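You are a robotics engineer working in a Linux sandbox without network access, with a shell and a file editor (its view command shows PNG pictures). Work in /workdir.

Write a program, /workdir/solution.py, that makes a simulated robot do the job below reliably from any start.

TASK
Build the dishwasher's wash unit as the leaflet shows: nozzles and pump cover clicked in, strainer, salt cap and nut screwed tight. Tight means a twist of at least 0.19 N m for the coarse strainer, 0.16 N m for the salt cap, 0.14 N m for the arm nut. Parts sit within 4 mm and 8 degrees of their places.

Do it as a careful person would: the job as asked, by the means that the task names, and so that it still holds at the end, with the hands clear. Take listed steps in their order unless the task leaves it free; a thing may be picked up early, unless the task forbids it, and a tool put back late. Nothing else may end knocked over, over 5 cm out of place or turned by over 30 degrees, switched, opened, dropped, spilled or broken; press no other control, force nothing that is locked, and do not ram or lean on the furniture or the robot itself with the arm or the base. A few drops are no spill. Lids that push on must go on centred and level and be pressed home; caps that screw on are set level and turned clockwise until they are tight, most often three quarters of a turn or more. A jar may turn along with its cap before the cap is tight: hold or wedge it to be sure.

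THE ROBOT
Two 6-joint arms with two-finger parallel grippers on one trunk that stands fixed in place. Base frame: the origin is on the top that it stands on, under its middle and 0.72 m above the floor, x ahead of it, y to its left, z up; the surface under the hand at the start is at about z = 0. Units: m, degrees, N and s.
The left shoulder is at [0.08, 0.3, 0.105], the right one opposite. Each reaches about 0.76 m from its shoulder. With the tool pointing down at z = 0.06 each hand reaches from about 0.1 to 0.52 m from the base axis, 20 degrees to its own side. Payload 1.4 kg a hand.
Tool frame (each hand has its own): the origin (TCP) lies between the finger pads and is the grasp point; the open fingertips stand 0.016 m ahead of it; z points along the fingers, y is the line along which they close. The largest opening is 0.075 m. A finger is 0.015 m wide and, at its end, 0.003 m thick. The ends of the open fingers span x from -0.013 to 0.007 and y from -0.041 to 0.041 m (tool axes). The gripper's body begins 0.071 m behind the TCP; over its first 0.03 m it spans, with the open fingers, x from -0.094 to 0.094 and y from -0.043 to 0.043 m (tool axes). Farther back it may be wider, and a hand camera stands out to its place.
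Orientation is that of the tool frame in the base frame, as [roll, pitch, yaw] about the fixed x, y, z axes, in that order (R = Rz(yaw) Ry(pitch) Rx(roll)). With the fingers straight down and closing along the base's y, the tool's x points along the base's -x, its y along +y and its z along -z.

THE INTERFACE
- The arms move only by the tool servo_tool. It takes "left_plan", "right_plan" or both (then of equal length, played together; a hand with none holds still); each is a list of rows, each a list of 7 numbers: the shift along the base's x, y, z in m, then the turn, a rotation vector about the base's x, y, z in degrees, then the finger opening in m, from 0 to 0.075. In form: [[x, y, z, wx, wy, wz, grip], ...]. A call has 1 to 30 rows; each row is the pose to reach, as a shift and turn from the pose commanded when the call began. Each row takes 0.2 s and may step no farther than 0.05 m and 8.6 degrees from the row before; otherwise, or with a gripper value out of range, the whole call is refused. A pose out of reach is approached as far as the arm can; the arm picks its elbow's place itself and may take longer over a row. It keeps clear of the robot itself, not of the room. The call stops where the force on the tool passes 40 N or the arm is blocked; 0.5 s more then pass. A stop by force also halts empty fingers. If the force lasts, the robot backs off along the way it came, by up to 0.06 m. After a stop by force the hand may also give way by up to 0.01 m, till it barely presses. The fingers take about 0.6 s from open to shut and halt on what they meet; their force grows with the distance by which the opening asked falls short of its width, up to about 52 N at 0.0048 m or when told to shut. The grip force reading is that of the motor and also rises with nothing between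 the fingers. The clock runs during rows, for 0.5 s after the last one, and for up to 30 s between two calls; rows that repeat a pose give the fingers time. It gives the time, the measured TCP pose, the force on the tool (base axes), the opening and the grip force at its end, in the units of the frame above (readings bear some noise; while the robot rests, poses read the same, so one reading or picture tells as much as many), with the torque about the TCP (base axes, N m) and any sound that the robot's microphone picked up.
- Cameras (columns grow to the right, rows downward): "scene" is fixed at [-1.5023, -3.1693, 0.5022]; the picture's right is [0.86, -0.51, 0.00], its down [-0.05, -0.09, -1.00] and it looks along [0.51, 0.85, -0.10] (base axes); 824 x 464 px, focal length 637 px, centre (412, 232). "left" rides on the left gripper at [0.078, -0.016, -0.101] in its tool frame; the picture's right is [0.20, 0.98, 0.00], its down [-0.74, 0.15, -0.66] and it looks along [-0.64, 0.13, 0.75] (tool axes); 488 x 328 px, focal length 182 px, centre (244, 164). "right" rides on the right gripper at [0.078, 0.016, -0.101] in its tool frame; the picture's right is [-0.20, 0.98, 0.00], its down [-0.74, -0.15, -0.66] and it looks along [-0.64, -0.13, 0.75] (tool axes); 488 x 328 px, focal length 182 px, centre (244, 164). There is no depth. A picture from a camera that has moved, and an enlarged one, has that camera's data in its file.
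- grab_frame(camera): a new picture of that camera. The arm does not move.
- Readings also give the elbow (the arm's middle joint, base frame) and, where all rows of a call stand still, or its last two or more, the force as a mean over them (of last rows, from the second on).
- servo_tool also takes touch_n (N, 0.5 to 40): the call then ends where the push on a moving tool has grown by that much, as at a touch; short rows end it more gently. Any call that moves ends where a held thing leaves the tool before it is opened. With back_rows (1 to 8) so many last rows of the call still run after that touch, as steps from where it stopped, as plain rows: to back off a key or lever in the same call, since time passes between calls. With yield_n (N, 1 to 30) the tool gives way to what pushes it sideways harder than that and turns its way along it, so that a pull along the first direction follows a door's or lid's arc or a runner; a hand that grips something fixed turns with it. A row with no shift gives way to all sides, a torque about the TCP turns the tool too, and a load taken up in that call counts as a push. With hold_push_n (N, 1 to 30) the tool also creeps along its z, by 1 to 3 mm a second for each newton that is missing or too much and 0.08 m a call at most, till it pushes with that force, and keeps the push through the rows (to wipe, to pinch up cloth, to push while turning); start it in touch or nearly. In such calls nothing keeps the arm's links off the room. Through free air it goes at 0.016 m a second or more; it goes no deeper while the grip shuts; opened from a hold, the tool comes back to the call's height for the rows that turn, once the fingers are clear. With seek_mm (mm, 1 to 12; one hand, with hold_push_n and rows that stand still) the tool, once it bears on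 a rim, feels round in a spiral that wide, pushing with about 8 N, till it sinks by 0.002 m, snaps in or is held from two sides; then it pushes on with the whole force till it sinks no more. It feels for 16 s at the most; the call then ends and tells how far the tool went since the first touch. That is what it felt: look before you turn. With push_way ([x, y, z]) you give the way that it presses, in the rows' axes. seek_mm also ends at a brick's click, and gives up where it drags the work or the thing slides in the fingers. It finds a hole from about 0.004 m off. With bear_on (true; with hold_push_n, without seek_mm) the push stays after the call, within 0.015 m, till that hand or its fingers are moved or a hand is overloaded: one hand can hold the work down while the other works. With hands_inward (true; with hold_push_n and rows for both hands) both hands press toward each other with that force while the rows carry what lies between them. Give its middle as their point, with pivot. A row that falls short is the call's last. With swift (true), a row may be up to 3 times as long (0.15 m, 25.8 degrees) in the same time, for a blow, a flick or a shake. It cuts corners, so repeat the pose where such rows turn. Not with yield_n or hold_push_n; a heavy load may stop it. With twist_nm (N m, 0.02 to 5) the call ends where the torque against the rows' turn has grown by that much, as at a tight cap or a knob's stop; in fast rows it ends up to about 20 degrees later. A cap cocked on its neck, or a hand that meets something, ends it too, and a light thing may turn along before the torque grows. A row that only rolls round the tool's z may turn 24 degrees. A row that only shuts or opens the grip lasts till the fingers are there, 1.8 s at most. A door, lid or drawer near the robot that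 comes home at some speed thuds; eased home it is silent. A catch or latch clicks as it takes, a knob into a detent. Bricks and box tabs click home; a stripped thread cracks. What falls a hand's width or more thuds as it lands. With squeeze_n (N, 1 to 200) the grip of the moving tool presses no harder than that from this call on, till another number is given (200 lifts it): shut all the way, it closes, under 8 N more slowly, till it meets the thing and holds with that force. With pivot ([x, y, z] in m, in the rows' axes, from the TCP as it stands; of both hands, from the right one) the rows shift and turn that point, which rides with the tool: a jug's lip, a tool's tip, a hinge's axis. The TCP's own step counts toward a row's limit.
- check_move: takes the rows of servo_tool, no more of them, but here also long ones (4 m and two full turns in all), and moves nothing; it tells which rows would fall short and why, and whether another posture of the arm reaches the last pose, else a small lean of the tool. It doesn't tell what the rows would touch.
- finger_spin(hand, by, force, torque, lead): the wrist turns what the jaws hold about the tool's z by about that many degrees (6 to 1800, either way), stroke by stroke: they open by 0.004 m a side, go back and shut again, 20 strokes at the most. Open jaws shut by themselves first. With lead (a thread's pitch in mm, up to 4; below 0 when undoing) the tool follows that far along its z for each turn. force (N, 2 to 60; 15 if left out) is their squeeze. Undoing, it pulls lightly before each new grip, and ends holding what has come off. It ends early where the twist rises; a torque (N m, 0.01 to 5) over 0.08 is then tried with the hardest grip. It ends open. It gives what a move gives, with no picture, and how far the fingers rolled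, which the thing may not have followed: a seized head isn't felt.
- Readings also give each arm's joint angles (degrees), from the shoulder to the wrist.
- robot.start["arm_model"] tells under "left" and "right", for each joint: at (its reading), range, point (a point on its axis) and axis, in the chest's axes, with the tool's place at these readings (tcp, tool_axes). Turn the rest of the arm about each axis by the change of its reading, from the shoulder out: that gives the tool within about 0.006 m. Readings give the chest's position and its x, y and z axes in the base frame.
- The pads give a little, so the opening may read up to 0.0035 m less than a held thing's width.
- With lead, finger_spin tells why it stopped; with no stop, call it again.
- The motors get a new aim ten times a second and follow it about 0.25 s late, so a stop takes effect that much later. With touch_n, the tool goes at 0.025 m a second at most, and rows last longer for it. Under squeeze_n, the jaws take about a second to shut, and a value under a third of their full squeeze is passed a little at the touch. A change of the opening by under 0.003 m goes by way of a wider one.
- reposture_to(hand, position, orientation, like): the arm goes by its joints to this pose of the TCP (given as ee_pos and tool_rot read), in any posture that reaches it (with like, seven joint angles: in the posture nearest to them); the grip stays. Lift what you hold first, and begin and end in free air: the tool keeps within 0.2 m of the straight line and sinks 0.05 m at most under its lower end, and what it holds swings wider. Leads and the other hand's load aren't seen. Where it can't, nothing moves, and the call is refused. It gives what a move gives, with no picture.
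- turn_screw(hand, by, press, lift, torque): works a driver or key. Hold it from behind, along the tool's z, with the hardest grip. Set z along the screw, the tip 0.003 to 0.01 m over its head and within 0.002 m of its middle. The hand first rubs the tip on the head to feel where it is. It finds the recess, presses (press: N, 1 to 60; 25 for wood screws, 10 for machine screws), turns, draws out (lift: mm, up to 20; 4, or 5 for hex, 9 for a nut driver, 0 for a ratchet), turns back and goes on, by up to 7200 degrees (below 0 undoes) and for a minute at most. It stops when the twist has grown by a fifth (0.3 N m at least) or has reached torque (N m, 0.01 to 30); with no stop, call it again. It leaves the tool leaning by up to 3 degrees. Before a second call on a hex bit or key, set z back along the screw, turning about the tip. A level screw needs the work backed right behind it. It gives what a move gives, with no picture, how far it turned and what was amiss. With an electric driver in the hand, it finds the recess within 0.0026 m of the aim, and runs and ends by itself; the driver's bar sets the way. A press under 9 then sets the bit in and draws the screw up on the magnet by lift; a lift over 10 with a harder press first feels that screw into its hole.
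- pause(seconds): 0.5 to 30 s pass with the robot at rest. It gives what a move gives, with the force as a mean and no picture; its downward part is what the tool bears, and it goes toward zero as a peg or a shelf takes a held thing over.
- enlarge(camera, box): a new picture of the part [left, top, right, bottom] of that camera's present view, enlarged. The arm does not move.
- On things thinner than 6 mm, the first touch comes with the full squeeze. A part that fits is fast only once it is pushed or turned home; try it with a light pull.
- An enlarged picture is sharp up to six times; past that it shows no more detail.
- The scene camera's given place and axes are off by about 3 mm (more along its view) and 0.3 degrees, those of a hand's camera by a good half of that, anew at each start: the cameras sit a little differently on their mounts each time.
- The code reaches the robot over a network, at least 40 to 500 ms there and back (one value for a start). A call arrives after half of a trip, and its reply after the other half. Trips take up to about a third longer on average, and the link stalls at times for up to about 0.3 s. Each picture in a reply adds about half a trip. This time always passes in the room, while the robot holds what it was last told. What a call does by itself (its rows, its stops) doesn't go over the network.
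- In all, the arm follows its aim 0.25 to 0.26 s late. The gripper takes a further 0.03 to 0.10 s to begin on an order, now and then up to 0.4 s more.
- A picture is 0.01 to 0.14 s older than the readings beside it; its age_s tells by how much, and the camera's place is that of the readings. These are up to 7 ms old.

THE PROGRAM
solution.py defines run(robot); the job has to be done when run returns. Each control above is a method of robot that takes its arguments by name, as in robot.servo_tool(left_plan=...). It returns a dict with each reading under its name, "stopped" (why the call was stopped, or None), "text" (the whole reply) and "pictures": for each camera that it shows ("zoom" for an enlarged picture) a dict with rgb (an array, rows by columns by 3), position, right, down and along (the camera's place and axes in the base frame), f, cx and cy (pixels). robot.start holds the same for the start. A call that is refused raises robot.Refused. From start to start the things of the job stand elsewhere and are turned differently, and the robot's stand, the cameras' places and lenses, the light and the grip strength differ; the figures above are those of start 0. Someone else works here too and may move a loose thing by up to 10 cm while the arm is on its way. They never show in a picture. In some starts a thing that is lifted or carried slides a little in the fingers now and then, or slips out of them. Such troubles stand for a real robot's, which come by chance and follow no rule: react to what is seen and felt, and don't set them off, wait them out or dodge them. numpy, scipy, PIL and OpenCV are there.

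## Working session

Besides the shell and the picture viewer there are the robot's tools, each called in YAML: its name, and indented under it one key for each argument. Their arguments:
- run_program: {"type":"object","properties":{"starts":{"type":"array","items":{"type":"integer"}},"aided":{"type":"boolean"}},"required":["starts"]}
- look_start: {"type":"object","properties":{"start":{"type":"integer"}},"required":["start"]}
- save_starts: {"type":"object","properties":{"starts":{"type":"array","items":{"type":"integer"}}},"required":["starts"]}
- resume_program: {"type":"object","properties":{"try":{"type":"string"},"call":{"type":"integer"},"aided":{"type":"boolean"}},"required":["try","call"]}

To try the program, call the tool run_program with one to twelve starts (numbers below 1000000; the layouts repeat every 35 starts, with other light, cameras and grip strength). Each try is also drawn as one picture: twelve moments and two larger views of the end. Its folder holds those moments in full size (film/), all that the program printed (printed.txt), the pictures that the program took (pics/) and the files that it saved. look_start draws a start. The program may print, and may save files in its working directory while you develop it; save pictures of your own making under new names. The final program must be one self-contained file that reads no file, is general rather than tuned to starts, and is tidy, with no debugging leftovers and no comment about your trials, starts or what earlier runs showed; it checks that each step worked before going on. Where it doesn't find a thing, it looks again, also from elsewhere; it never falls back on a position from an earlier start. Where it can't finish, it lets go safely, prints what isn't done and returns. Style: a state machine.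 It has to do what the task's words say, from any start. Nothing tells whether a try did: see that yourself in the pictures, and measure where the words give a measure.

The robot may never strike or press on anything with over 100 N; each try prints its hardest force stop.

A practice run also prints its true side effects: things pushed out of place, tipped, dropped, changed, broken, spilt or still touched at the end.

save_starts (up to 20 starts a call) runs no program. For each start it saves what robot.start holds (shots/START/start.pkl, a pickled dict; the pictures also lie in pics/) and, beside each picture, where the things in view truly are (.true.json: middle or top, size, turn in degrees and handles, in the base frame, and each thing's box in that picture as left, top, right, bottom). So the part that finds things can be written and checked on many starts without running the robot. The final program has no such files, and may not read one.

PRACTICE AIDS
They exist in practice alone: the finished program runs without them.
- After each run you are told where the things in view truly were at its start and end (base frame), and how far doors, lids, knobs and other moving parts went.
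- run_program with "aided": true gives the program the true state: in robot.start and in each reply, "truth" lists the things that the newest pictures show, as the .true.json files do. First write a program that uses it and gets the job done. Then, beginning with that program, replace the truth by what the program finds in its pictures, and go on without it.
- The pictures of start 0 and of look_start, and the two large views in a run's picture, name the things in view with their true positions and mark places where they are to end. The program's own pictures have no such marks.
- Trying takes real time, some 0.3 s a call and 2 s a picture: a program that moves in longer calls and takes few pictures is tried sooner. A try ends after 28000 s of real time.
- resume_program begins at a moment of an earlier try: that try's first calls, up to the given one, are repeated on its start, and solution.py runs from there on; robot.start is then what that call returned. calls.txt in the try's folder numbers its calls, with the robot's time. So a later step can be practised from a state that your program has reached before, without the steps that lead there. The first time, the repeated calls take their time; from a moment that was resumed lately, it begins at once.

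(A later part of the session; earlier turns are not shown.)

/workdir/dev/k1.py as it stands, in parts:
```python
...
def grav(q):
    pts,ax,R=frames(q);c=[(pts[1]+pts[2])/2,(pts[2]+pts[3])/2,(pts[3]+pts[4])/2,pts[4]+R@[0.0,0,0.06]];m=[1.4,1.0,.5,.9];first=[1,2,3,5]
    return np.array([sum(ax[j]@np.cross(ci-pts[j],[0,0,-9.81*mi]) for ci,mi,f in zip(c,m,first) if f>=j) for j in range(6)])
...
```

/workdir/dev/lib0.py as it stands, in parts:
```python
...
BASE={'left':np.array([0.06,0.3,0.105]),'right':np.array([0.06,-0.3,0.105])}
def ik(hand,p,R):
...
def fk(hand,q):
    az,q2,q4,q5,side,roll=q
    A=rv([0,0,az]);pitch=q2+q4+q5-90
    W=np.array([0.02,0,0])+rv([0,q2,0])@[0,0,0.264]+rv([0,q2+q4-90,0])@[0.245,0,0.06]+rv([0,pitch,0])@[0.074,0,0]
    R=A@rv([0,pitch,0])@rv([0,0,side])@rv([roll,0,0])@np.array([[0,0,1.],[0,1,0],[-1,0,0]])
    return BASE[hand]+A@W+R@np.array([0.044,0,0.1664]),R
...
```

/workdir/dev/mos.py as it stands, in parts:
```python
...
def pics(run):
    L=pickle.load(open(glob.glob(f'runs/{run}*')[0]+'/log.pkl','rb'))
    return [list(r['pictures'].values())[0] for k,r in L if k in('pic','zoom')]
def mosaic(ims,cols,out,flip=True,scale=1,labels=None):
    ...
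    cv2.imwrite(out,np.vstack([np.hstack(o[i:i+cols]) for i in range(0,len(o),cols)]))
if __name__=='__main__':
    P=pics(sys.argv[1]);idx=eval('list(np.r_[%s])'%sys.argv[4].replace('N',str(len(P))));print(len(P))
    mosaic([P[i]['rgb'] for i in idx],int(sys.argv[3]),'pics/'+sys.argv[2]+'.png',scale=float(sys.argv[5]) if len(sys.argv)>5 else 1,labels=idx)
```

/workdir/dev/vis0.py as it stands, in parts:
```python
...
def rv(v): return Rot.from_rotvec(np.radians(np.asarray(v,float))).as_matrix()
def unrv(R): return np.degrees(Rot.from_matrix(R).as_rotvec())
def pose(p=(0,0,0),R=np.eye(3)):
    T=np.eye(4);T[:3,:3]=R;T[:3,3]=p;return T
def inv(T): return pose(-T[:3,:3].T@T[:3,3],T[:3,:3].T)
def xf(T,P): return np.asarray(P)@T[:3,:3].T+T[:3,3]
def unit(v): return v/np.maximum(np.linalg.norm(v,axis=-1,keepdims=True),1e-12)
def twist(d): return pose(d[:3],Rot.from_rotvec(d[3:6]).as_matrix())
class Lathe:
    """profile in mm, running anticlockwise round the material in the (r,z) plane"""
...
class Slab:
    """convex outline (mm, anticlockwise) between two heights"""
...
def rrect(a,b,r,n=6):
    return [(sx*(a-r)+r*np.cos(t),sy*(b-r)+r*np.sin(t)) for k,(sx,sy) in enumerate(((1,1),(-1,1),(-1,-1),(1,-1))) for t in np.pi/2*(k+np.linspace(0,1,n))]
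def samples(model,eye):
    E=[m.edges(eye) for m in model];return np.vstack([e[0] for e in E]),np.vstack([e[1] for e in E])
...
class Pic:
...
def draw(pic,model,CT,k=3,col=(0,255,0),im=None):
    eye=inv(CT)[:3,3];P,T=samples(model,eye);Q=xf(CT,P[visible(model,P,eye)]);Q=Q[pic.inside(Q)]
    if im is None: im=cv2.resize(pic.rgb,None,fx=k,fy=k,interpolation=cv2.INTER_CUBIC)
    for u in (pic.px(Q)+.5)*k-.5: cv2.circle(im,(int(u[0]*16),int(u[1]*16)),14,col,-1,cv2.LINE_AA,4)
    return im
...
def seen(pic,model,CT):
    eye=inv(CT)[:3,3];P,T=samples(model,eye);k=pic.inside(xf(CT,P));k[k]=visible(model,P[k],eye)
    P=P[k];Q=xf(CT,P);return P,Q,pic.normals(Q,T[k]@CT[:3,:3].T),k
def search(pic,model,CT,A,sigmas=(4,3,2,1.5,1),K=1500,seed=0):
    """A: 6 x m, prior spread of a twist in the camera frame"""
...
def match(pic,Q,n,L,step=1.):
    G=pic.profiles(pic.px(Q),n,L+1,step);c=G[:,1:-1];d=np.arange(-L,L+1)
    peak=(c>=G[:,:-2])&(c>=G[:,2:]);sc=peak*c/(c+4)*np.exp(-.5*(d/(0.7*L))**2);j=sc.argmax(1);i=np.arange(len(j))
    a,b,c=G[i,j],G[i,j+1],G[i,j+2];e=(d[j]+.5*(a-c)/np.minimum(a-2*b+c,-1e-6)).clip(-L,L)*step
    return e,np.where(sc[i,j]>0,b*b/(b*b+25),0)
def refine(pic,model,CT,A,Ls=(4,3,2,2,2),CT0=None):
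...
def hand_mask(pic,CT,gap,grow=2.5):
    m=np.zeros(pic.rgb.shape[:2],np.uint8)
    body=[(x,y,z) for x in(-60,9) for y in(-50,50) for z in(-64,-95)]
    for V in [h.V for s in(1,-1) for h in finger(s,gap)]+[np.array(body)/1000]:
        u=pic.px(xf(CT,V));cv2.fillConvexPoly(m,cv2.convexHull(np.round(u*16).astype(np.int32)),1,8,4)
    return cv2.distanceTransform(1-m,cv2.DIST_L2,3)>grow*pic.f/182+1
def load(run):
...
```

```bash
cd /workdir && cat > dev/k2.py <<'E'
import sys;sys.path.insert(0,'dev')
exec(open('dev/k1.py').read().split('for s in(0,2,18)')[0])
for s in(0,2,18):
    W=[p for p in V if p.start==s]
    for a,p in zip([None]+W,W):
        p.q0=ik(p.hand,p.tool[:3,3],p.tool[:3,:3]);p.g=grav(p.q0);p.sg=np.sign(p.q0-a.q0) if a and a.hand==p.hand else 0*p.q0;p.mount=inv(p.tool)@p.T
    for name,use in(('off',[1,0,0,0,0]),('off+flex',[1,1,0,0,0]),('+lash',[1,1,1,0,0]),('+gain',[1,1,0,1,0]),('+base',[1,1,0,0,1]),('all',[1,1,1,1,1])):
        sig=np.r_[[3]*6,np.array([.01,.3,.3,1,1,.01])*use[1],[.5*use[2]]*6,[2*use[3]]*6,np.r_[[3]*3,[1]*3]*use[4],[1.]*3,[.1]*3];n=len(sig)
        def res(x,raw=False):
            r=[];TP=W[0].TP@twist(np.array([x[0]*3e-4,x[1]*3e-4,0,0,0,x[2]*.005]))
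            for p in W:
                y=(x[3:3+n] if p.hand=='left' else x[3+n:])*sig
                q=p.q0+y[:6]+y[6:12]*p.g+y[12:18]*p.sg+y[18:24]*p.q0/100
                B=pose(BASE[p.hand]*[1,1,0]);u=np.r_[[1e-3]*3,[np.pi/180]*3]
                T=B@twist(y[24:30]*u)@inv(B)@pose(*fk(p.hand,q))@p.mount@twist(y[30:]*u)
                E=inv(TP)@T@p.CT
                r.append(np.r_[E[:3,3]*1000,unrv(E[:3,:3])])
            r=np.array(r)
            return r if raw else np.r_[(r/[1,1,1,.2,.2,.2]).ravel(),x]
        x=least_squares(res,np.zeros(3+2*n),max_nfev=6).x;r=res(x,True)
        print(s,name,'rms',np.sqrt((r[:20]**2).mean(0)).round(2),np.sqrt((r[20:]**2).mean(0)).round(2))
        if name in('off+flex','all'):
            for y in(x[3:3+n],x[3+n:]): print('    ',*[v for v in (y*sig).reshape(-1,6).round(2) if v.any()])
E
time python dev/k2.py
```

```text
0 off rms [1.23 1.15 2.07 0.28 0.32 0.23] [1.15 1.21 0.92 0.12 0.2  0.17]
0 off+flex rms [1.01 1.37 1.29 0.16 0.22 0.22] [1.09 1.17 0.84 0.13 0.21 0.17]
     [ 0.53 -1.02 -1.91  0.12 -1.26 -1.01] [ 0.    0.09  0.53 -0.09  0.69  0.  ] [ 0.44  1.39 -0.84 -0.02  0.03  0.02]
     [ 0.24  0.29 -1.29  0.84 -1.55 -0.1 ] [-0.   -0.01  0.22 -0.23  0.57 -0.  ] [-0.15  1.31 -1.47  0.01  0.06  0.06]
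0 +lash rms [0.87 1.31 1.34 0.15 0.22 0.18] [0.88 1.03 0.84 0.13 0.2  0.15]
0 +gain rms [0.78 1.04 1.19 0.16 0.21 0.21] [0.83 0.9  0.89 0.11 0.19 0.19]
0 +base rms [0.8  1.09 1.06 0.13 0.16 0.19] [1.01 0.97 0.5  0.12 0.18 0.12]
0 all rms [0.58 0.81 0.91 0.11 0.15 0.13] [0.62 0.48 0.58 0.09 0.15 0.12]
     [ 0.48 -0.06 -2.6  -0.5  -1.7  -1.25] [0.   0.06 0.35 0.05 0.27 0.  ] [-0.1  -0.02 -0.05 -0.01 -0.03  0.01] [ 0.28  1.42  1.41  0.6  -0.33 -0.15] [ 0.98  4.28  1.33  0.1  -0.74  0.05] [0.59 0.39 0.63 0.05 0.07 0.04]
     [ 0.08  0.48 -0.78  0.27 -1.28  0.26] [-0.    0.04 -0.08 -0.01  0.16 -0.  ] [-0.14  0.03 -0.   -0.   -0.04  0.03] [ 0.59  0.45  1.24  0.51 -0.54 -0.1 ] [ 1.84 -1.54  1.82 -0.05 -0.65  0.01] [-0.18  0.21 -0.67  0.04  0.07  0.07]
2 off rms [1.28 0.73 1.23 0.26 0.29 0.27] [1.48 1.05 1.9  0.34 0.25 0.18]
2 off+flex rms [1.28 0.87 0.8  0.2  0.34 0.24] [1.37 0.75 1.58 0.3  0.29 0.18]
     [-2.11 -1.29  0.63 -3.33  1.25  1.81] [ 0.    0.1   0.03  0.47  0.62 -0.  ] [-2.2   0.17 -6.19 -0.15 -0.1  -0.01]
     [-0.51  0.99 -2.82  2.18 -3.38  1.87] [ 0.   -0.02  0.46  0.27 -0.29  0.  ] [ 0.63 -0.39 -0.45  0.02 -0.17 -0.16]
2 +lash rms [1.23 0.84 0.8  0.19 0.32 0.25] [1.3  0.71 1.55 0.3  0.29 0.15]
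2 +gain rms [1.06 0.75 0.84 0.19 0.26 0.25] [1.17 0.75 1.5  0.3  0.27 0.18]
2 +base rms [0.74 0.43 0.65 0.12 0.1  0.16] [0.95 0.7  0.99 0.16 0.17 0.16]
2 all rms [0.71 0.3  0.56 0.11 0.1  0.15] [0.5  0.51 0.89 0.14 0.16 0.12]
     [-0.68  0.48 -1.74 -3.34  0.85  1.64] [ 0.    0.15  0.13  0.42 -0.05  0.  ] [-0.08 -0.01 -0.    0.   -0.01 -0.  ] [ 0.56 -0.42  0.81  0.57 -1.26  0.  ] [-6.62  0.96  0.01 -0.73 -1.33 -0.08] [-1.66 -1.92 -2.59 -0.08 -0.11 -0.04]
     [-0.1  -0.05 -1.07  0.63 -2.6   1.76] [0.   0.12 0.05 0.65 0.09 0.  ] [-0.09 -0.03 -0.01 -0.   -0.02  0.02] [ 0.13  0.21  1.45  1.37 -0.7  -0.03] [ 6.38 -0.04  2.39 -0.43 -0.84 -0.01] [-0.4   0.03 -0.57  0.09 -0.13 -0.1 ]
18 off rms [2.9  1.85 2.15 0.36 0.39 0.25] [1.75 1.23 1.53 0.38 0.34 0.3 ]
18 off+flex rms [2.47 1.92 1.49 0.46 0.35 0.27] [1.58 1.37 1.02 0.4  0.36 0.28]
     [-0.79 -1.55  1.35 -3.49 -1.26  0.9 ] [ 0.    0.11 -0.04  0.34  2.24  0.  ] [-0.36  0.55 -4.91 -0.22  0.08  0.09]
     [ 0.65 -1.71 -0.03 -2.38 -0.72  0.49] [-0.    0.1   0.19  0.28  1.56  0.  ] [ 0.34  1.09 -2.36 -0.07 -0.04 -0.04]
18 +lash rms [2.46 1.87 1.52 0.43 0.33 0.26] [1.57 1.3  1.06 0.4  0.35 0.28]
18 +gain rms [1.85 1.44 1.4  0.46 0.36 0.38] [1.33 1.04 0.94 0.4  0.34 0.3 ]
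18 +base rms [0.99 1.13 0.95 0.17 0.18 0.12] [0.82 0.74 0.55 0.19 0.13 0.16]
18 all rms [0.54 0.64 0.75 0.14 0.14 0.14] [0.75 0.49 0.4  0.17 0.13 0.13]
     [ 0.39  0.27 -2.41 -4.73 -1.9   1.15] [0.   0.09 0.03 0.29 0.54 0.  ] [-0.08  0.03 -0.01 -0.08 -0.03  0.04] [ 0.45  0.32  1.81  1.83 -0.35  0.02] [-12.22   6.27   1.81   0.34  -0.8    0.04] [ 0.92 -1.21 -1.93 -0.08  0.06  0.04]
     [-0.29 -0.39 -1.5  -3.13 -0.21 -0.11] [ 0.    0.14  0.06  0.39  0.54 -0.  ] [-0.07  0.01  0.01 -0.02 -0.01 -0.05] [ 0.71 -0.19  1.27  1.13 -0.68 -0.08] [-8.15 -0.42  1.73  0.1  -0.84 -0.03] [-0.76  0.34 -0.09 -0.02 -0.01  0.01]
real	2m26.754s
user	2m36.316s
sys	0m0.316s
```

```bash
cd /workdir
python - <<'E'
import sys;sys.path.insert(0,'dev')
from vis0 import *
import pickle
for h in('left','right'):
    M=[]
    for s in range(40):
        r=pickle.load(open(f'shots/{s}/start.pkl','rb'));p=Pic(r['pictures'][h])
        T=pose(r[h+'_ee_pos'],Rot.from_euler('xyz',r[h+'_tool_rot'],degrees=True).as_matrix());m=inv(T)@p.T
        M.append(np.r_[m[:3,3]*1000,unrv(m[:3,:3]),p.f])
    print(np.mean(M,0),np.std(M,0))
print(np.array([pickle.load(open(f'shots/{s}/start.pkl','rb'))['chest position'] for s in range(40)]).std(0))
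E
```

```text
[ 77.6099 -16.0374 -99.9946 -34.3354 -27.9463  74.7095 182.    ] [0.4597 0.4966 0.208  0.0501 0.0775 0.0507 0.    ]
[  77.6906   16.1245 -100.0997  -29.5004  -36.2391   96.8259  182.    ] [0.1769 0.1703 0.1856 0.0532 0.0881 0.0632 0.    ]
[0.0001 0.0001 0.0001]
```

```bash
cd /workdir && python - <<'E'
import sys;sys.path.insert(0,'dev')
from vis0 import *
import pickle
V=pickle.load(open('dev/pl2.pkl','rb'))
for s in(0,2,18):
  for h in('left','right'):
    M=[np.r_[m[:3,3]*1000,unrv(m[:3,:3])] for m in [inv(p.tool)@p.T for p in V if p.hand==h and p.start==s]]
    print(np.mean(M,0),np.std(M,0))
E
```

```text
[  78.0506  -15.7023 -100.349   -34.3559  -27.942    74.7384] [0.5606 0.5711 0.1967 0.0611 0.0482 0.0303]
[  77.7708   16.0561 -100.4108  -29.5606  -36.2419   96.8385] [0.3829 0.37   0.2223 0.0493 0.0867 0.0516]
[ 77.9439 -16.3197 -99.978  -34.362  -27.8977  74.6493] [0.4969 0.4042 0.2588 0.0687 0.0492 0.0461]
[  77.9516   16.0334 -100.234   -29.5519  -36.1843   96.7993] [0.3548 0.3711 0.1901 0.0832 0.0695 0.0466]
[  77.8925  -16.336  -100.2302  -34.3298  -28.015    74.7046] [0.4316 0.4854 0.1923 0.0749 0.0412 0.0231]
[  77.7292   15.979  -100.3471  -29.4528  -36.2783   96.8302] [0.3936 0.3973 0.2065 0.079  0.0713 0.0386]
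```

```bash
cd /workdir && cat > dev/arm0.py <<'E'
HANDS=('left','right')
AXIS={'left':np.array([0.06,0.3,0.]),'right':np.array([0.06,-0.3,0.])}
MOUNT={'left':pose([.078,-.016,-.1003],rv([-34.35,-27.95,74.70])),'right':pose([.078,.016,-.1003],rv([-29.52,-36.24,96.83]))}
DOWN=np.diag([-1.,1,-1]);UP=np.array([0,0,1.])
LO=np.array([-140,-88,2,-88,-88,-118]);HI=np.array([140,118,175,88,88,118])
def rot(i,deg):
    c,s=np.cos(np.radians(deg)),np.sin(np.radians(deg));R=np.eye(3);j,k=(i+1)%3,(i+2)%3
    R[j,j]=R[k,k]=c;R[k,j]=s;R[j,k]=-s;return R
def chain(q):
    A=rot(2,q[0]);B=A@rot(1,q[1]+q[2]+q[3]-90);C=B@rot(2,q[4])
    p1=A@[0.02,0,0.105];p2=p1+A@rot(1,q[1])@[0,0,0.264];p3=p2+A@rot(1,q[1]+q[2]-90)@[0.245,0,0.06];p4=p3+0.074*B[:,0]
    R=C@rot(0,q[5])@rot(1,90)
    return np.array([p1,p2,p3,p4]),np.array([A[:,1],B[:,2]]),pose(p4+R@[0.044,0,0.1664],R)
def fk(h,q): return pose(AXIS[h])@chain(q)[2]
def ik(h,T):
    R=T[:3,:3];W=T[:3,3]-R@[0.044,0,0.1664]-AXIS[h]-[0,0,.105]
    az=np.degrees(np.arctan2(W[1],W[0]));L=rot(2,-az)@R
    pitch=np.arctan2(-L[2,2],L[0,2]);side=np.degrees(np.arcsin(np.clip(L[1,2],-1,1)))
    r=np.hypot(W[0],W[1])-0.02-0.074*np.cos(pitch);z=W[2]+0.074*np.sin(pitch)
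    a,b,d=0.264,np.hypot(0.245,0.06),np.hypot(r,z);c=(a*a+b*b-d*d)/(2*a*b)
    if abs(c)>1: return None
    q1=90-np.degrees(np.arctan2(z,r)+np.arccos((a*a+d*d-b*b)/(2*a*d)));q2=180-np.degrees(np.arccos(c)-np.arctan2(0.06,0.245))
    pitch=np.degrees(pitch);M=(rot(1,pitch)@rot(2,side)).T@L
    return np.array([az,q1,q2,pitch-q1-q2+90,side,np.degrees(np.arctan2(M[1,0],-M[2,0]))])
def slack(q): return -99 if q is None else min((q-LO).min(),(HI-q).min())
def sag(q):
    p,(ay,az),T=chain(q);c=np.vstack([(p[:-1]+p[1:])/2,p[3]+0.06*T[:3,2]]);m=9.81*np.array([1.4,1.,.5,.9])
    t=lambda j,a,k:m[k:]@((c[k:,0]-p[j,0])*a[1]-(c[k:,1]-p[j,1])*a[0])
    return np.array([0,t(0,ay,0),t(1,ay,1),t(2,ay,2),t(3,az,3),0])
def log6(T): return np.r_[T[:3,3],Rot.from_matrix(T[:3,:3]).as_rotvec()]
MMDEG=np.r_[[1e-3]*3,[np.pi/180]*3]
class Calibration:
    MEAN=np.r_[[0]*6,0,.1,.1,.35,.4,0,[0]*18]
    SD=np.r_[.7,1,1.7,2.3,1.7,1.5, 0,.05,.1,.25,.4,0, [1]*6, 7,4,2,.5,.8,.1, 1.2,1.2,1.2,.12,.12,.12]
    def __init__(s):
        s.x=np.r_[s.MEAN,s.MEAN,0,0,0];s.P=np.diag(np.r_[s.SD,s.SD,1,1,1]**2);s.at={'left':slice(0,30),'right':slice(30,60)}
    def error(s,y,q): return y[:6]+y[6:12]*sag(q)+y[12:18]*(q-[0,10,80,70,0,0])/100
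    def stand(s,h,y): return pose(AXIS[h])@twist(y[18:24]*MMDEG)
    def tool(s,h,q,x=None):
        y=(s.x if x is None else x)[s.at[h]];return s.stand(h,y)@chain(q+s.error(y,q))[2]
    def mount(s,h,x=None): return MOUNT[h]@twist((s.x if x is None else x)[s.at[h]][24:]*MMDEG)
    def camera(s,h,q,x=None): return s.tool(h,q,x)@s.mount(h,x)
    def joints(s,h,T):
        y=s.x[s.at[h]];t=q=ik(h,pose(AXIS[h])@inv(s.stand(h,y))@T)
        for _ in range(0 if t is None else 3): q=t-s.error(y,q)
        return q
    def plate(s,x=None):
        x=s.x if x is None else x;return pose([x[60],x[61],0],rot(2,x[62]))
    def set_plate(s,x,y,yaw,sd=(.01,.01,3)):
        s.x[60:]=x,y,yaw;s.P[60:]=0;s.P[:,60:]=0;s.P[60:,60:]=np.diag(np.square(sd))
    def linear(s,h,f):
        f0=f(s.x);J=np.zeros((len(f0),63))
        for i in [*range(63)[s.at[h]],60,61,62]:
            x=s.x.copy();x[i]+=1e-5;J[:,i]=(f(x)-f0)/1e-5
        return f0,J
    def plate_spread(s,h,q):
        CT=inv(s.camera(h,q))@s.plate();_,J=s.linear(h,lambda x:log6(inv(s.camera(h,q,x))@s.plate(x)@inv(CT)))
        return CT,np.linalg.cholesky(J@s.P@J.T+np.diag((np.r_[[1.]*3,[.25]*3]*MMDEG)**2))
    def update(s,h,f,N):
        x0=s.x.copy()
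        for _ in range(2):
            r,J=s.linear(h,f);K=s.P@J.T@np.linalg.inv(J@s.P@J.T+N);s.x=x0-K@(r+J@(x0-s.x))
        s.P=s.P-K@J@s.P;return r
    def see_plate(s,h,q,CT,C=None):
        N=np.diag((np.r_[[.7]*3,[.17]*3]*MMDEG)**2)
        return s.update(h,lambda x:log6(inv(s.plate(x))@s.camera(h,q,x)@CT),N)
def aim(h,p,tilt=0,yaw=0):
    d=p-AXIS[h];return pose(p,rot(2,np.degrees(np.arctan2(d[1],d[0])))@rot(1,-tilt)@rot(2,yaw)@DOWN)
def cyl(h,az,r,z,tilt,yaw=0):
    s=1 if h=='left' else -1
    return aim(h,AXIS[h]+rot(2,az*s)@[r,0,z],tilt,yaw*s)
E
cat > dev/dev1.py <<'E'
import pickle
GP=dict(H=20,c=2,cz=2,cr=24,fx=-84,fy=-41,fo=32,fi=29,fh=10,px=-77,py=49,po=24,pi=21,ph=9,vx=77,vy=49,vo=12.2,vi=4.2,vh=12,sx=84,sy=-41,so=22.5,si=17.3,sh=13,r=7.9,ox=0,oy=0,b=88,top=122.5)
def plate(g):
    H=g['H'];ring=lambda k,n:Lathe([(g[k+'o'],H),(g[k+'o'],H+g[k+'h']),(g[k+'i'],H+g[k+'h']),(g[k+'i'],H)],(g[k+'x'],g[k+'y']),n)
    per=[1]*5+[30]+[1]*5+[20]+[1]*5+[30]+[1]*5+[20];o=[g['ox'],g['oy']];c=g['c']
    return [Slab(np.array(rrect(135,g['b'],g['cr']))+o,0,H-g['cz'],per=per),Slab(np.array(rrect(135-c,g['b']-c,g['cr']-c))+o,H-g['cz'],H,per=per,levels=[H]),ring('f',48),ring('p',36),ring('v',16),ring('s',32),
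      Lathe([(g['r'],H),(g['r'],g['top']-1),(g['r']-1,g['top']),(0,g['top'])],n=16)]
PLATE=plate(GP)
class Dev:
    def __init__(s,robot):
        s.robot=robot;s.r=robot.start;s.grip={h:min(0.075,s.r[h+'_opening']) for h in HANDS};s.log=[];s.n=0;s.cal=Calibration();s.pics=[]
        s.truth=s.r.get('truth');s.known={t['name']:t for t in s.truth or []}
    def read(s,h): return pose(s.r[h+'_ee_pos'],Rot.from_euler('xyz',s.r[h+'_tool_rot'],degrees=True).as_matrix())
    def q(s,h): return ik(h,s.read(h))
    def tool(s,h): return s.cal.tool(h,s.q(h))
    def note(s,r):
        s.n+=1
        if 'left_ee_pos' in r: s.r=r
        if r.get('truth'): s.truth=r['truth'];s.known.update({t['name']:t for t in s.truth})
        ex=s.extra(r)
        if ex or r['stopped']: print(' #',s.n,r['stopped'],ex)
        return r
    def extra(s,r): return [l for l in r['text'].split('\n') if not l.startswith(('left_','right_','chest','time_s','left joints allow','right joints allow','taken','head'))]
    def show(s,h,tag=''):
        r=s.r;T=s.tool(h)
        print(s.n,tag,'t=%.1f'%r['time_s'],(T[:3,3]*1000).round(1),'F',r.get(h+'_mean force',r[h+'_wrist_force']),'T',r[h+'_ft_torque'],'o',r[h+'_opening'],r[h+'_finger_force'])
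    def play(s,h,poses,hold=0,**kw):
        poses=list(poses)+[poses[-1]]*hold;ref=s.read(h)
        while poses:
            rows=[[*map(float,T[:3,3]-ref[:3,3]),*map(float,unrv(T[:3,:3]@ref[:3,:3].T)),float(s.grip[h])] for T in poses[:30]]
            r=s.note(s.robot.servo_tool(**{h+'_plan':rows},**kw));ref=poses[:30][-1];poses=poses[30:]
            if r['stopped']: break
        return r
    def jgo(s,h,T,grip=None,hold=0):
        if grip is not None: s.grip[h]=grip
        qa,qb=s.q(h),s.cal.joints(h,T);m=1
        while True:
            P=[fk(h,qa+(qb-qa)*i/m) for i in range(m+1)];D=np.array([np.r_[np.linalg.norm(b[:3,3]-a[:3,3])/.045,np.linalg.norm(unrv(b[:3,:3]@a[:3,:3].T))/8] for a,b in zip(P,P[1:])]).max()
            if D<=1: return s.play(h,P[1:],hold)
            m=max(m+1,int(m*D))
    def line(s,h,T,grip=None,step=.03,turn=7,hold=0,**kw):
        if grip is not None: s.grip[h]=grip
        A=s.tool(h);d=T[:3,3]-A[:3,3];w=unrv(T[:3,:3]@A[:3,:3].T);n=int(max(1,np.ceil(np.linalg.norm(d)/step),np.ceil(np.linalg.norm(w)/turn)))
        return s.play(h,[fk(h,s.cal.joints(h,pose(A[:3,3]+d*t,rv(w*t)@A[:3,:3]))) for t in np.arange(1,n+1)/n],hold,**kw)
    def shift(s,h,d,**kw): return s.line(h,pose(d)@s.tool(h),**kw)
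    def jaws(s,h,g,**kw):
        s.grip[h]=g;return s.play(h,[s.read(h)],**kw)
    def pic(s,h,box=None,tag=''):
        r=s.note(s.robot.grab_frame(camera=h) if box is None else s.robot.enlarge(camera=h,box=[int(b) for b in box]))
        c=list(r['pictures'].values())[0];p=Pic(c)
        if h in HANDS:
            p.q=ik(h,p.T@inv(MOUNT[h]));p.T=s.cal.camera(h,p.q);p.gap=s.r[h+'_opening'];p.tool=s.cal.tool(h,p.q)
            p.free=hand_mask(p,inv(s.cal.mount(h)),p.gap)
        p.hand=h;p.truth=r.get('truth');p.tag=tag;p.n=s.n;s.pics.append(p);return p
    def zoom(s,h,P,size,tag=''):
        C=s.cal.camera(h,s.q(h));Q=xf(inv(C),P);u=[244,164]+182*Q[:2]/Q[2]
        hh=np.clip(size*182/Q[2]*np.linalg.norm(Q)/Q[2],55,328);w=hh*488/328
        x=np.clip(u[0]-w/2,0,488-w);y=np.clip(u[1]-hh/2,0,328-hh)
        return s.pic(h,[x,y,x+w,y+hh],tag)
    def see_plate(s,h,model=None):
        model=model or PLATE;p=s.pic(h);CT,A=s.cal.plate_spread(h,p.q)
        C1,sc=search(p,model,CT,A*1.3);C1,q,_=refine(p,model,C1,A*5,Ls=(3,2,2),CT0=CT)
        e=log6(inv(CT)@C1)/MMDEG;print('plate',h,'%.2f %.2f'%(sc,q),e.round(1))
        if q>.5: s.cal.see_plate(h,p.q,C1)
        p.CT=C1;return p
    def look_pose(s,h,P,dist,elev,rng=None,yaws=(0,),pix=(244,80)):
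        """tool pose that shows P at a pixel"""
        ray=MOUNT[h][:3,:3]@unit(np.array([pix[0]-244,pix[1]-164,182.]));best=None
        for yaw in yaws:
            for tilt in np.arange(-30,80,2.):
                R=aim(h,P,tilt)[:3,:3];R=rot(2,yaw)@R;d=R@ray;T=pose(P-dist*d-R@MOUNT[h][:3,3],R)
                if slack(s.cal.joints(h,T))>3 and T[2,3]>.09:
                    c=abs(np.degrees(np.arcsin(-d[2]))-elev)
                    if best is None or c<best[0]: best=c,T
        return best and best[1]
    def thing(s,name): return s.known[name]
    def save(s):
        for p in s.pics:
            p.__dict__.pop('fl',None)
        pickle.dump([{k:v for k,v in p.__dict__.items() if k not in('im',)} for p in s.pics],open('pics.pkl','wb'))
    def calibrate(s,n=4,hands=HANDS):
        t=s.thing('sump plate');s.cal.set_plate(*t['centre'][:2],t['yaw'],(.0004,.0004,.4));P=np.array(t['centre'])*[1,1,.3]
        for h in HANDS: s.jgo(h,cyl(h,0,0.25,0.25,22))
        for h in hands:
            sg=1 if h=='left' else -1
            for dist,elev,yaw,pix in [(.36,50,0,(244,80)),(.30,70,0,(244,70)),(.31,65,35,(244,70)),(.31,65,-35,(244,70)),(.36,50,40*sg,(200,80))][:n]:
                T=s.look_pose(h,P,dist,elev,yaws=(yaw,),pix=pix)
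                if T is not None and T[2,3]>.16: s.jgo(h,T,hold=1);s.see_plate(h)
            s.jgo(h,cyl(h,0,0.25,0.25,22))
E
cat > dev/mk.sh <<'E'
#!/bin/bash
cd /workdir; (sed '/^def load(run)/,/^    return out/d' dev/vis0.py; cat dev/arm0.py dev/dev1.py dev/$1.py) > solution.py
E
chmod +x dev/mk.sh
cat > dev/e5.py <<'E'
def run(robot):
  d=Dev(robot)
  try:
    d.calibrate(5)
    h='left';PT=d.cal.plate();g=GP
    for dist,elev,yaw in((.28,70,0),(.32,35,0),(.3,45,40)):
        T=d.look_pose(h,xf(PT,[0,0,.03]),dist,elev,yaws=(yaw,))
        if T is None: continue
        T[2,3]=max(T[2,3],.15);d.jgo(h,T,hold=2);p=d.see_plate(h)
        for k,P,sz in[(k,[g[k+'x'],g[k+'y'],25],.085) for k in'fpvs']+[('top',[0,0,105],.06),('foot',[0,0,30],.08)]+[('c',[a*120,b*75,10],.1) for a in(1,-1) for b in(1,-1)]:
            d.zoom(h,xf(PT,np.array(P)/1000),sz,k)
    d.jgo(h,cyl(h,0,0.25,0.25,22))
    h='right';T0=cyl(h,20,.33,.12,0);d.jgo(h,T0);print('friction')
    for ax in(0,1,2):
        out=[]
        for st in[1]*5+[-1]*6+[.3]*8:
            a=d.read(h);v=np.zeros(3);v[ax]=st/1000;d.play(h,[pose(v)@a],hold=1);out.append((d.read(h)[:3,3]-a[:3,3])*1000)
        print(np.array(out).T.round(1))
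    a=d.read(h)
    for k in range(3): d.note(robot.pause(seconds=1));print((d.read(h)[:3,3]-a[:3,3])*1000)
  finally: d.save()
E
dev/mk.sh e5
```

```text
(no output)
```

run_program:
  starts: [0]
  aided: true

```text
start 0: the program ran to its end; ended at 140 s after 122 calls; force stops 0; side effects: none; picture: runs/013_start0/film.png
truly, at the start (base frame, m): sump plate middle [0.338, 0.007, 0.062], turned -87.0 degrees; pump impeller middle [0.402, 0.412, 0.019], turned -127.0 degrees; mesh sleeve middle [0.572, 0.288, 0.02], turned 169.0 degrees; arm pillar middle [0.369, 0.237, 0.039], turned 144.0 degrees; bearing ring middle [0.383, -0.307, 0.02], turned -91.0 degrees; wash arm middle [0.501, -0.012, 0.019], turned -85.0 degrees; thrust washer middle [0.382, -0.397, 0.018], turned -91.0 degrees; pump cover middle [0.343, 0.328, 0.025], turned 146.0 degrees; salt cap middle [0.476, 0.361, 0.019], turned 24.0 degrees; arm nut middle [0.524, -0.405, 0.011], turned 95.0 degrees; spray nozzle middle [0.362, -0.25, 0.011], turned 36.0 degrees; spray nozzle middle [0.356, -0.197, 0.011], turned 151.0 degrees; drive nozzle middle [0.42, -0.27, 0.019], turned -5.0 degrees; drive nozzle middle [0.57, -0.325, 0.011], turned 67.0 degrees; sump board middle [0.391, 0.3, 0.012], turned -90.0 degrees; nozzle board middle [0.362, -0.352, 0.01], turned -91.0 degrees
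truly, at the end (base frame, m): sump plate middle [0.338, 0.007, 0.062], turned -87.0 degrees; pump impeller middle [0.402, 0.412, 0.019], turned -127.0 degrees; mesh sleeve middle [0.572, 0.288, 0.02], turned 169.0 degrees; arm pillar middle [0.369, 0.237, 0.039], turned 144.0 degrees; bearing ring middle [0.383, -0.307, 0.02], turned -91.0 degrees; wash arm middle [0.501, -0.012, 0.019], turned -85.0 degrees; thrust washer middle [0.382, -0.397, 0.018], turned -91.0 degrees; pump cover middle [0.343, 0.328, 0.025], turned 146.0 degrees; salt cap middle [0.476, 0.361, 0.019], turned 24.0 degrees; arm nut middle [0.524, -0.405, 0.011], turned 95.0 degrees; spray nozzle middle [0.362, -0.25, 0.011], turned 36.0 degrees; spray nozzle middle [0.356, -0.197, 0.011], turned 151.0 degrees; drive nozzle middle [0.42, -0.27, 0.019], turned -5.0 degrees; drive nozzle middle [0.57, -0.325, 0.011], turned 67.0 degrees; nozzle board middle [0.362, -0.352, 0.01], turned -91.0 degrees; tall hoop middle [0.3, -0.59, 0.064], turned -90.0 degrees
e ['5.96 times; it has an f, cx and cy of its own']
 # 34 None ['4.20 times; it has an f, cx and cy of its own']
 # 35 None ['3.56 times; it has an f, cx and cy of its own']
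 # 36 None ['1.67 times; it has an f, cx and cy of its own']
plate left 0.68 0.57 [-0.3  0.6 -0.5 -0.1  0.   0.1]
 # 39 None ['3.44 times; it has an f, cx and cy of its own']
 # 40 None ['4.98 times; it has an f, cx and cy of its own']
 # 41 None ['5.95 times; it has an f, cx and cy of its own']
 # 42 None ['5.75 times; it has an f, cx and cy of its own']
 # 43 None ['5.95 times; it has an f, cx and cy of its own']
 # 44 None ['5.81 times; it has an f, cx and cy of its own']
 # 45 None ['5.96 times; it has an f, cx and cy of its own']
 # 46 None ['4.62 times; it has an f, cx and cy of its own']
 # 47 None ['3.86 times; it has an f, cx and cy of its own']
 # 48 None ['1.87 times; it has an f, cx and cy of its own']
plate left 0.70 0.66 [-0.   0.3  0.5 -0.1  0.  -0.1]
 # 51 None ['4.14 times; it has an f, cx and cy of its own']
 # 52 None ['5.95 times; it has an f, cx and cy of its own']
 # 53 None ['5.95 times; it has an f, cx and cy of its own']
 # 54 None ['4.07 times; it has an f, cx and cy of its own']
 # 55 None ['5.96 times; it has an f, cx and cy of its own']
 # 56 None ['5.54 times; it has an f, cx and cy of its own']
 # 57 None ['5.65 times; it has an f, cx and cy of its own']
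 # 58 None ['2.68 times; it has an f, cx and cy of its own']
 # 59 None ['5.74 times; it has an f, cx and cy of its own']
 # 60 None ['2.73 times; it has an f, cx and cy of its own']
friction
[[ 0.   1.   0.8  0.8  1.5 -0.6 -0.1 -1.1 -1.7 -0.7 -0.5  0.   0.  -0.1  0.   0.1  0.   0.   1.5]
 [-1.   0.1  0.  -0.3 -0.2 -0.3  0.   0.6  0.1 -0.2  0.6  0.   0.   0.   0.  -0.1  0.   0.  -0.4]
 [-0.7  1.2 -0.6 -0.1  0.4 -0.3  0.1 -0.9 -0.3  0.  -0.1  0.   0.   0.   0.   0.1  0.   0.   1.4]]
[[-0.1  0.1  0.5  0.  -0.6 -0.2  0.   0.3  0.1 -0.6  0.4  0.   0.1  0.   0.2  0.   0.   0.   0.1]
 [ 0.6  0.3  1.3  0.2  2.  -0.3 -0.8 -0.3 -0.7 -1.1 -0.3 -0.1  0.   0.   0.4  0.   0.   0.   0.2]
 [-0.1  0.   0.  -0.1 -0.7  0.  -0.1  0.4  0.7  0.1  0.4  0.   0.   0.   0.   0.   0.  -0.1  0. ]]
[[-0.3 -0.2 -0.3 -0.1 -0.2  0.3  0.2  0.1  0.2  0.  -0.4  0.  -0.1  0.1  0.   0.  -0.3  0.5 -0.2]
 [ 0.1 -0.2  0.2  0.2  0.   0.1  0.1 -0.1 -0.3 -0.3  0.7  0.  -0.2  0.   0.   0.   0.1 -0.2  0.2]
 [ 0.2  0.7  0.3  0.8  1.2 -0.1 -0.7 -0.5 -0.4 -1.2 -2.5  0.   1.   0.   0.   0.   0.2  0.5  0.3]]
[0. 0. 0.]
[ 0.  -0.1  0.1]
[ 0.1 -0.1  0.1]
```

```bash
cd /workdir && sed -i "s/if not l.startswith(('left_','right_','chest','time_s','left joints allow','right joints allow','taken','head'))\]/if 'of its own' not in l and not l.startswith(('left_','right_','chest','time_s','left joints allow','right joints allow','taken','head'))]/" dev/dev1.py && cat > dev/dv.py <<'E'
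import sys,glob,pickle;sys.path.insert(0,'/workdir/dev')
for f in('vis0','arm0','dev1'): exec(open(f'/workdir/dev/{f}.py').read())
from mos import mosaic
def loadp(run):
    out=[]
    for d in pickle.load(open(glob.glob(f'/workdir/runs/{run}*')[0]+'/pics.pkl','rb')):
        p=Pic.__new__(Pic);p.__dict__=d;p.im=cv2.GaussianBlur(p.rgb.astype(np.float32),(0,0),0.6);out.append(p)
    return out
if __name__=='__main__':
    P=loadp(sys.argv[1]);idx=eval('list(np.r_[%s])'%sys.argv[4].replace('N',str(len(P))));print(len(P))
    mosaic([P[i].rgb if P[i].hand!='scene' else P[i].rgb[::-1,::-1] for i in idx],int(sys.argv[3]),'/workdir/pics/'+sys.argv[2]+'.png',scale=float(sys.argv[5]) if len(sys.argv)>5 else 1,labels=['%d %s'%(i,P[i].tag) for i in idx])
E
grep plate runs/013*/printed.txt; python - <<'E'
import sys;sys.path.insert(0,'dev')
from dv import *
P=loadp('013');print([(i,p.tag) for i,p in enumerate(P)])
ims=[]
for p in P:
    if hasattr(p,'CT'): CT=p.CT
    elif len(ims)<40: ims.append(draw(p,PLATE,CT,k=1));p.CT=CT
mosaic([ims[i] for i in(0,1,2,3,4,6,10,11,12,13,14,16)],3,'pics/a.png')
E
```

```text
plate left 0.75 0.64 [-3.2  4.3 -7.1  0.5  1.6 -1. ]
plate left 0.77 0.74 [-1.1 -0.5 -1.5 -0.  -0.2 -0. ]
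plate left 0.74 0.72 [1.  1.5 1.4 0.3 0.1 0.1]
plate left 0.77 0.76 [ 0.2 -0.7 -2.2 -0.1 -0.1  0.1]
plate left 0.73 0.65 [ 1.5  0.4  1.3  0.1 -0.1  0. ]
plate right 0.63 0.65 [-6.9 -5.5 -7.4 -1.3  0.7  0.6]
plate right 0.64 0.70 [ 1.  -0.  -2.1  0.   0.4 -0. ]
plate right 0.68 0.66 [-0.6 -1.7 -0.9 -0.2  0.1 -0.2]
plate right 0.70 0.71 [-0.2 -0.5  0.8 -0.1  0.  -0.1]
plate right 0.66 0.62 [ 2.8  1.9  0.4  0.1 -0.2 -0.3]
plate left 0.75 0.74 [ 0.2 -0.4 -0.  -0.  -0.2 -0.2]
plate left 0.68 0.57 [-0.3  0.6 -0.5 -0.1  0.   0.1]
plate left 0.70 0.66 [-0.   0.3  0.5 -0.1  0.  -0.1]
[(0, ''), (1, ''), (2, ''), (3, ''), (4, ''), (5, ''), (6, ''), (7, ''), (8, ''), (9, ''), (10, ''), (11, 'f'), (12, 'p'), (13, 'v'), (14, 's'), (15, 'top'), (16, 'foot'), (17, 'c'), (18, 'c'), (19, 'c'), (20, 'c'), (21, ''), (22, 'f'), (23, 'p'), (24, 'v'), (25, 's'), (26, 'top'), (27, 'foot'), (28, 'c'), (29, 'c'), (30, 'c'), (31, 'c'), (32, ''), (33, 'f'), (34, 'p'), (35, 'v'), (36, 's'), (37, 'top'), (38, 'foot'), (39, 'c'), (40, 'c'), (41, 'c'), (42, 'c')]
```

View /workdir/pics/a.png

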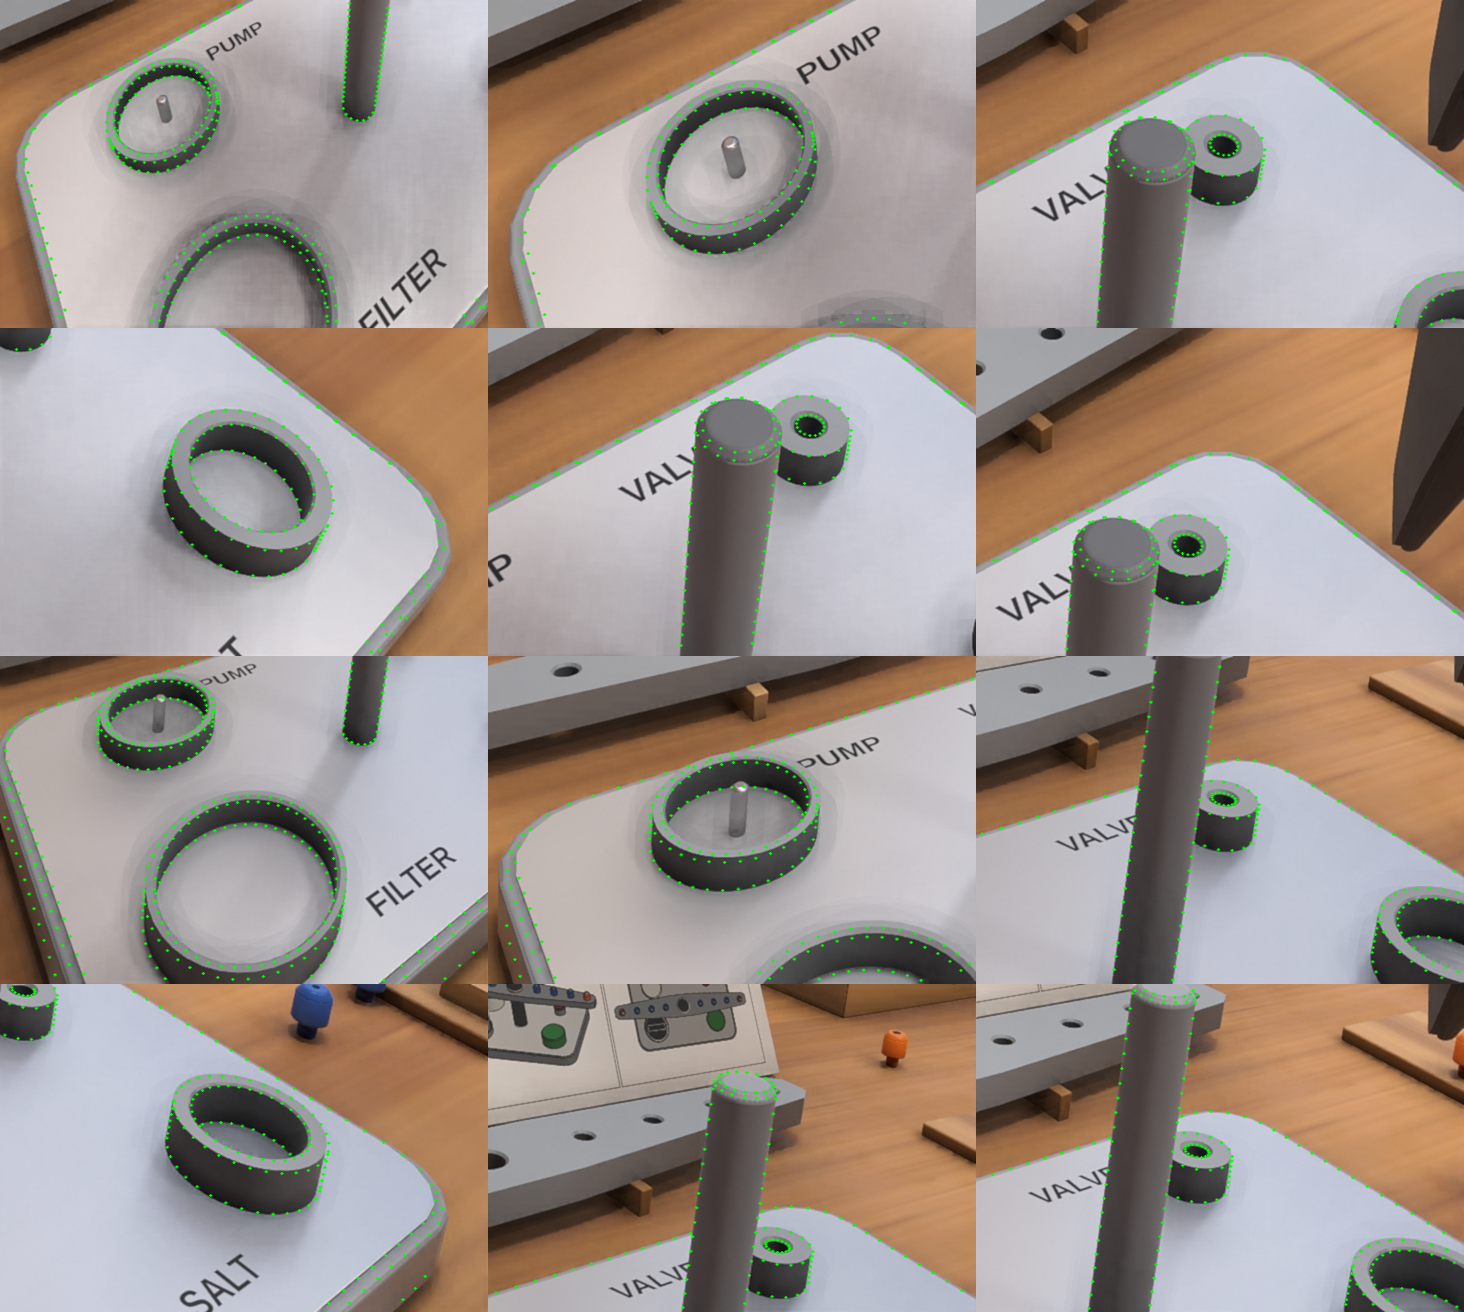

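```bash
cd /workdir && cat > dev/bun.py <<'E'
from dv import *
def gather(pics,M,T,L,Ms=()):
    J=[];E=[];W=[];K=[]
    for p in pics:
        CT=inv(p.T)@T;P,Q,n,k=seen(p,M,CT)
        if len(P)==0: continue
        e,w=match(p,Q,n,L);go=p.jac(Q,n)@CT[:3,:3];J.append(np.c_[go,np.cross(P,go)]);E.append(e);W.append(w);eye=inv(CT)[:3,3]
        cols=[]
        for m in Ms:
            X=samples(m,eye)[0];cols.append(((X[k]-P)*go).sum(1)/1e-4 if len(X)==len(k) else 0*e)
        K.append(np.array(cols).reshape(len(Ms),len(e)).T)
    return np.vstack(J),np.concatenate(E),np.concatenate(W),np.vstack(K)
def bundle(groups,G,build,Ls,fixed=(),sig=1.,sd=(10,10,10,3,3,3)):
    """groups: list of [pics,T]"""
    keys=[k for k in G if k not in fixed];I=np.diag(1/(np.array(sd)*MMDEG)**2)
    for L in Ls:
        M=build(G);Ms=[build({**G,k:G[k]+1e-4}) for k in keys];H=np.eye(len(keys))/sig**2;b=np.zeros(len(keys));back=[];q=[]
        for g in groups:
            J,e,w,K=gather(g[0],M,g[1],L,Ms);W=w/(1+(e/(0.4*L))**2);JW=J.T*W;Hi=np.linalg.inv(JW@J+I);C=JW@K
            H+=(K.T*W)@K-C.T@Hi@C;b+=K.T@(W*e)-C.T@Hi@(JW@e);back.append((Hi@(JW@e),Hi@C));q.append((w*(abs(e)<.8)).mean())
        d=np.linalg.solve(H,b) if keys else np.zeros(0)
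        for k,v in zip(keys,d): G[k]=G[k]+v
        for g,(a,B) in zip(groups,back): g[1]=g[1]@twist(a-B@d)
    print(np.round(q,2),{k:round(float(v),2) for k,v in G.items()})
    return G
E
cat > dev/p4.py <<'E'
from bun import *
G=dict(GP,c=3.5,cr=22,cri=20,nr=2.2,nh=13,tc=1.5,vc=1,H=20,vi=3.8,cz=3)
def plate(g):
    H=g['H'];ring=lambda k,n:Lathe([(g[k+'o'],H),(g[k+'o'],H+g[k+'h']),(g[k+'i'],H+g[k+'h']),(g[k+'i'],H)],(g[k+'x'],g[k+'y']),n)
    per=[2]*4+[40]+[2]*4+[30]+[2]*4+[40]+[2]*4+[30];o=[g['ox'],g['oy']];c=g['c'];vt=H+g['vh']
    return [Slab(np.array(rrect(135,g['b'],g['cr'],5))+o,g['z0'],H-g['cz'],per=per),Slab(np.array(rrect(135-c,g['b']-c,g['cri'],5))+o,H-g['cz'],H,per=per,levels=[H]),ring('f',90),ring('p',72),ring('s',64),
      Lathe([(g['vo'],H),(g['vo'],vt),(g['vi']+g['vc'],vt),(g['vi'],vt-g['vc']),(g['vi'],H)],(g['vx'],g['vy']),32),
      Lathe([(g['nr'],H),(g['nr'],H+g['nh']-1),(g['nr']-1,H+g['nh']),(0,H+g['nh'])],(g['px'],g['py']),12,skip=(1,)),
      Lathe([(g['r'],H),(g['r'],g['top']-g['tc']),(g['r']-g['tc'],g['top']),(0,g['top'])],n=32)]
G['z0']=0
P=loadp('013');groups=[]
for a in(10,21,32):
    for p in P[a:a+11]: p.T=np.eye(4)
    groups.append([P[a+1:a+11],P[a].CT])
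bundle(groups,G,plate,(4,4,4,3,3,3,3,2,2,2,2),fixed=('H','b'))
ims=[draw(P[i],plate(G),groups[(i-10)//11][1],k=1) for i in(17,19,20,28,29,30,31,39,41)]
mosaic(ims,3,'pics/a.png',scale=1.15)
E
python dev/p4.py
```

```text
[0.8  0.74 0.69] {'H': 20.0, 'c': 2.45, 'cz': 5.18, 'cr': 21.92, 'fx': -83.09, 'fy': -40.08, 'fo': 32.06, 'fi': 28.85, 'fh': 10.0, 'px': -75.93, 'py': 48.76, 'po': 24.15, 'pi': 20.78, 'ph': 10.32, 'vx': 76.04, 'vy': 48.6, 'vo': 12.15, 'vi': 4.39, 'vh': 12.9, 'sx': 83.24, 'sy': -40.49, 'so': 22.32, 'si': 17.21, 'sh': 13.32, 'r': 8.02, 'ox': 0.04, 'oy': 0.19, 'b': 88.0, 'top': 121.91, 'cri': 23.32, 'nr': 2.48, 'nh': 14.18, 'tc': 1.76, 'vc': 1.23, 'z0': -0.84}
```

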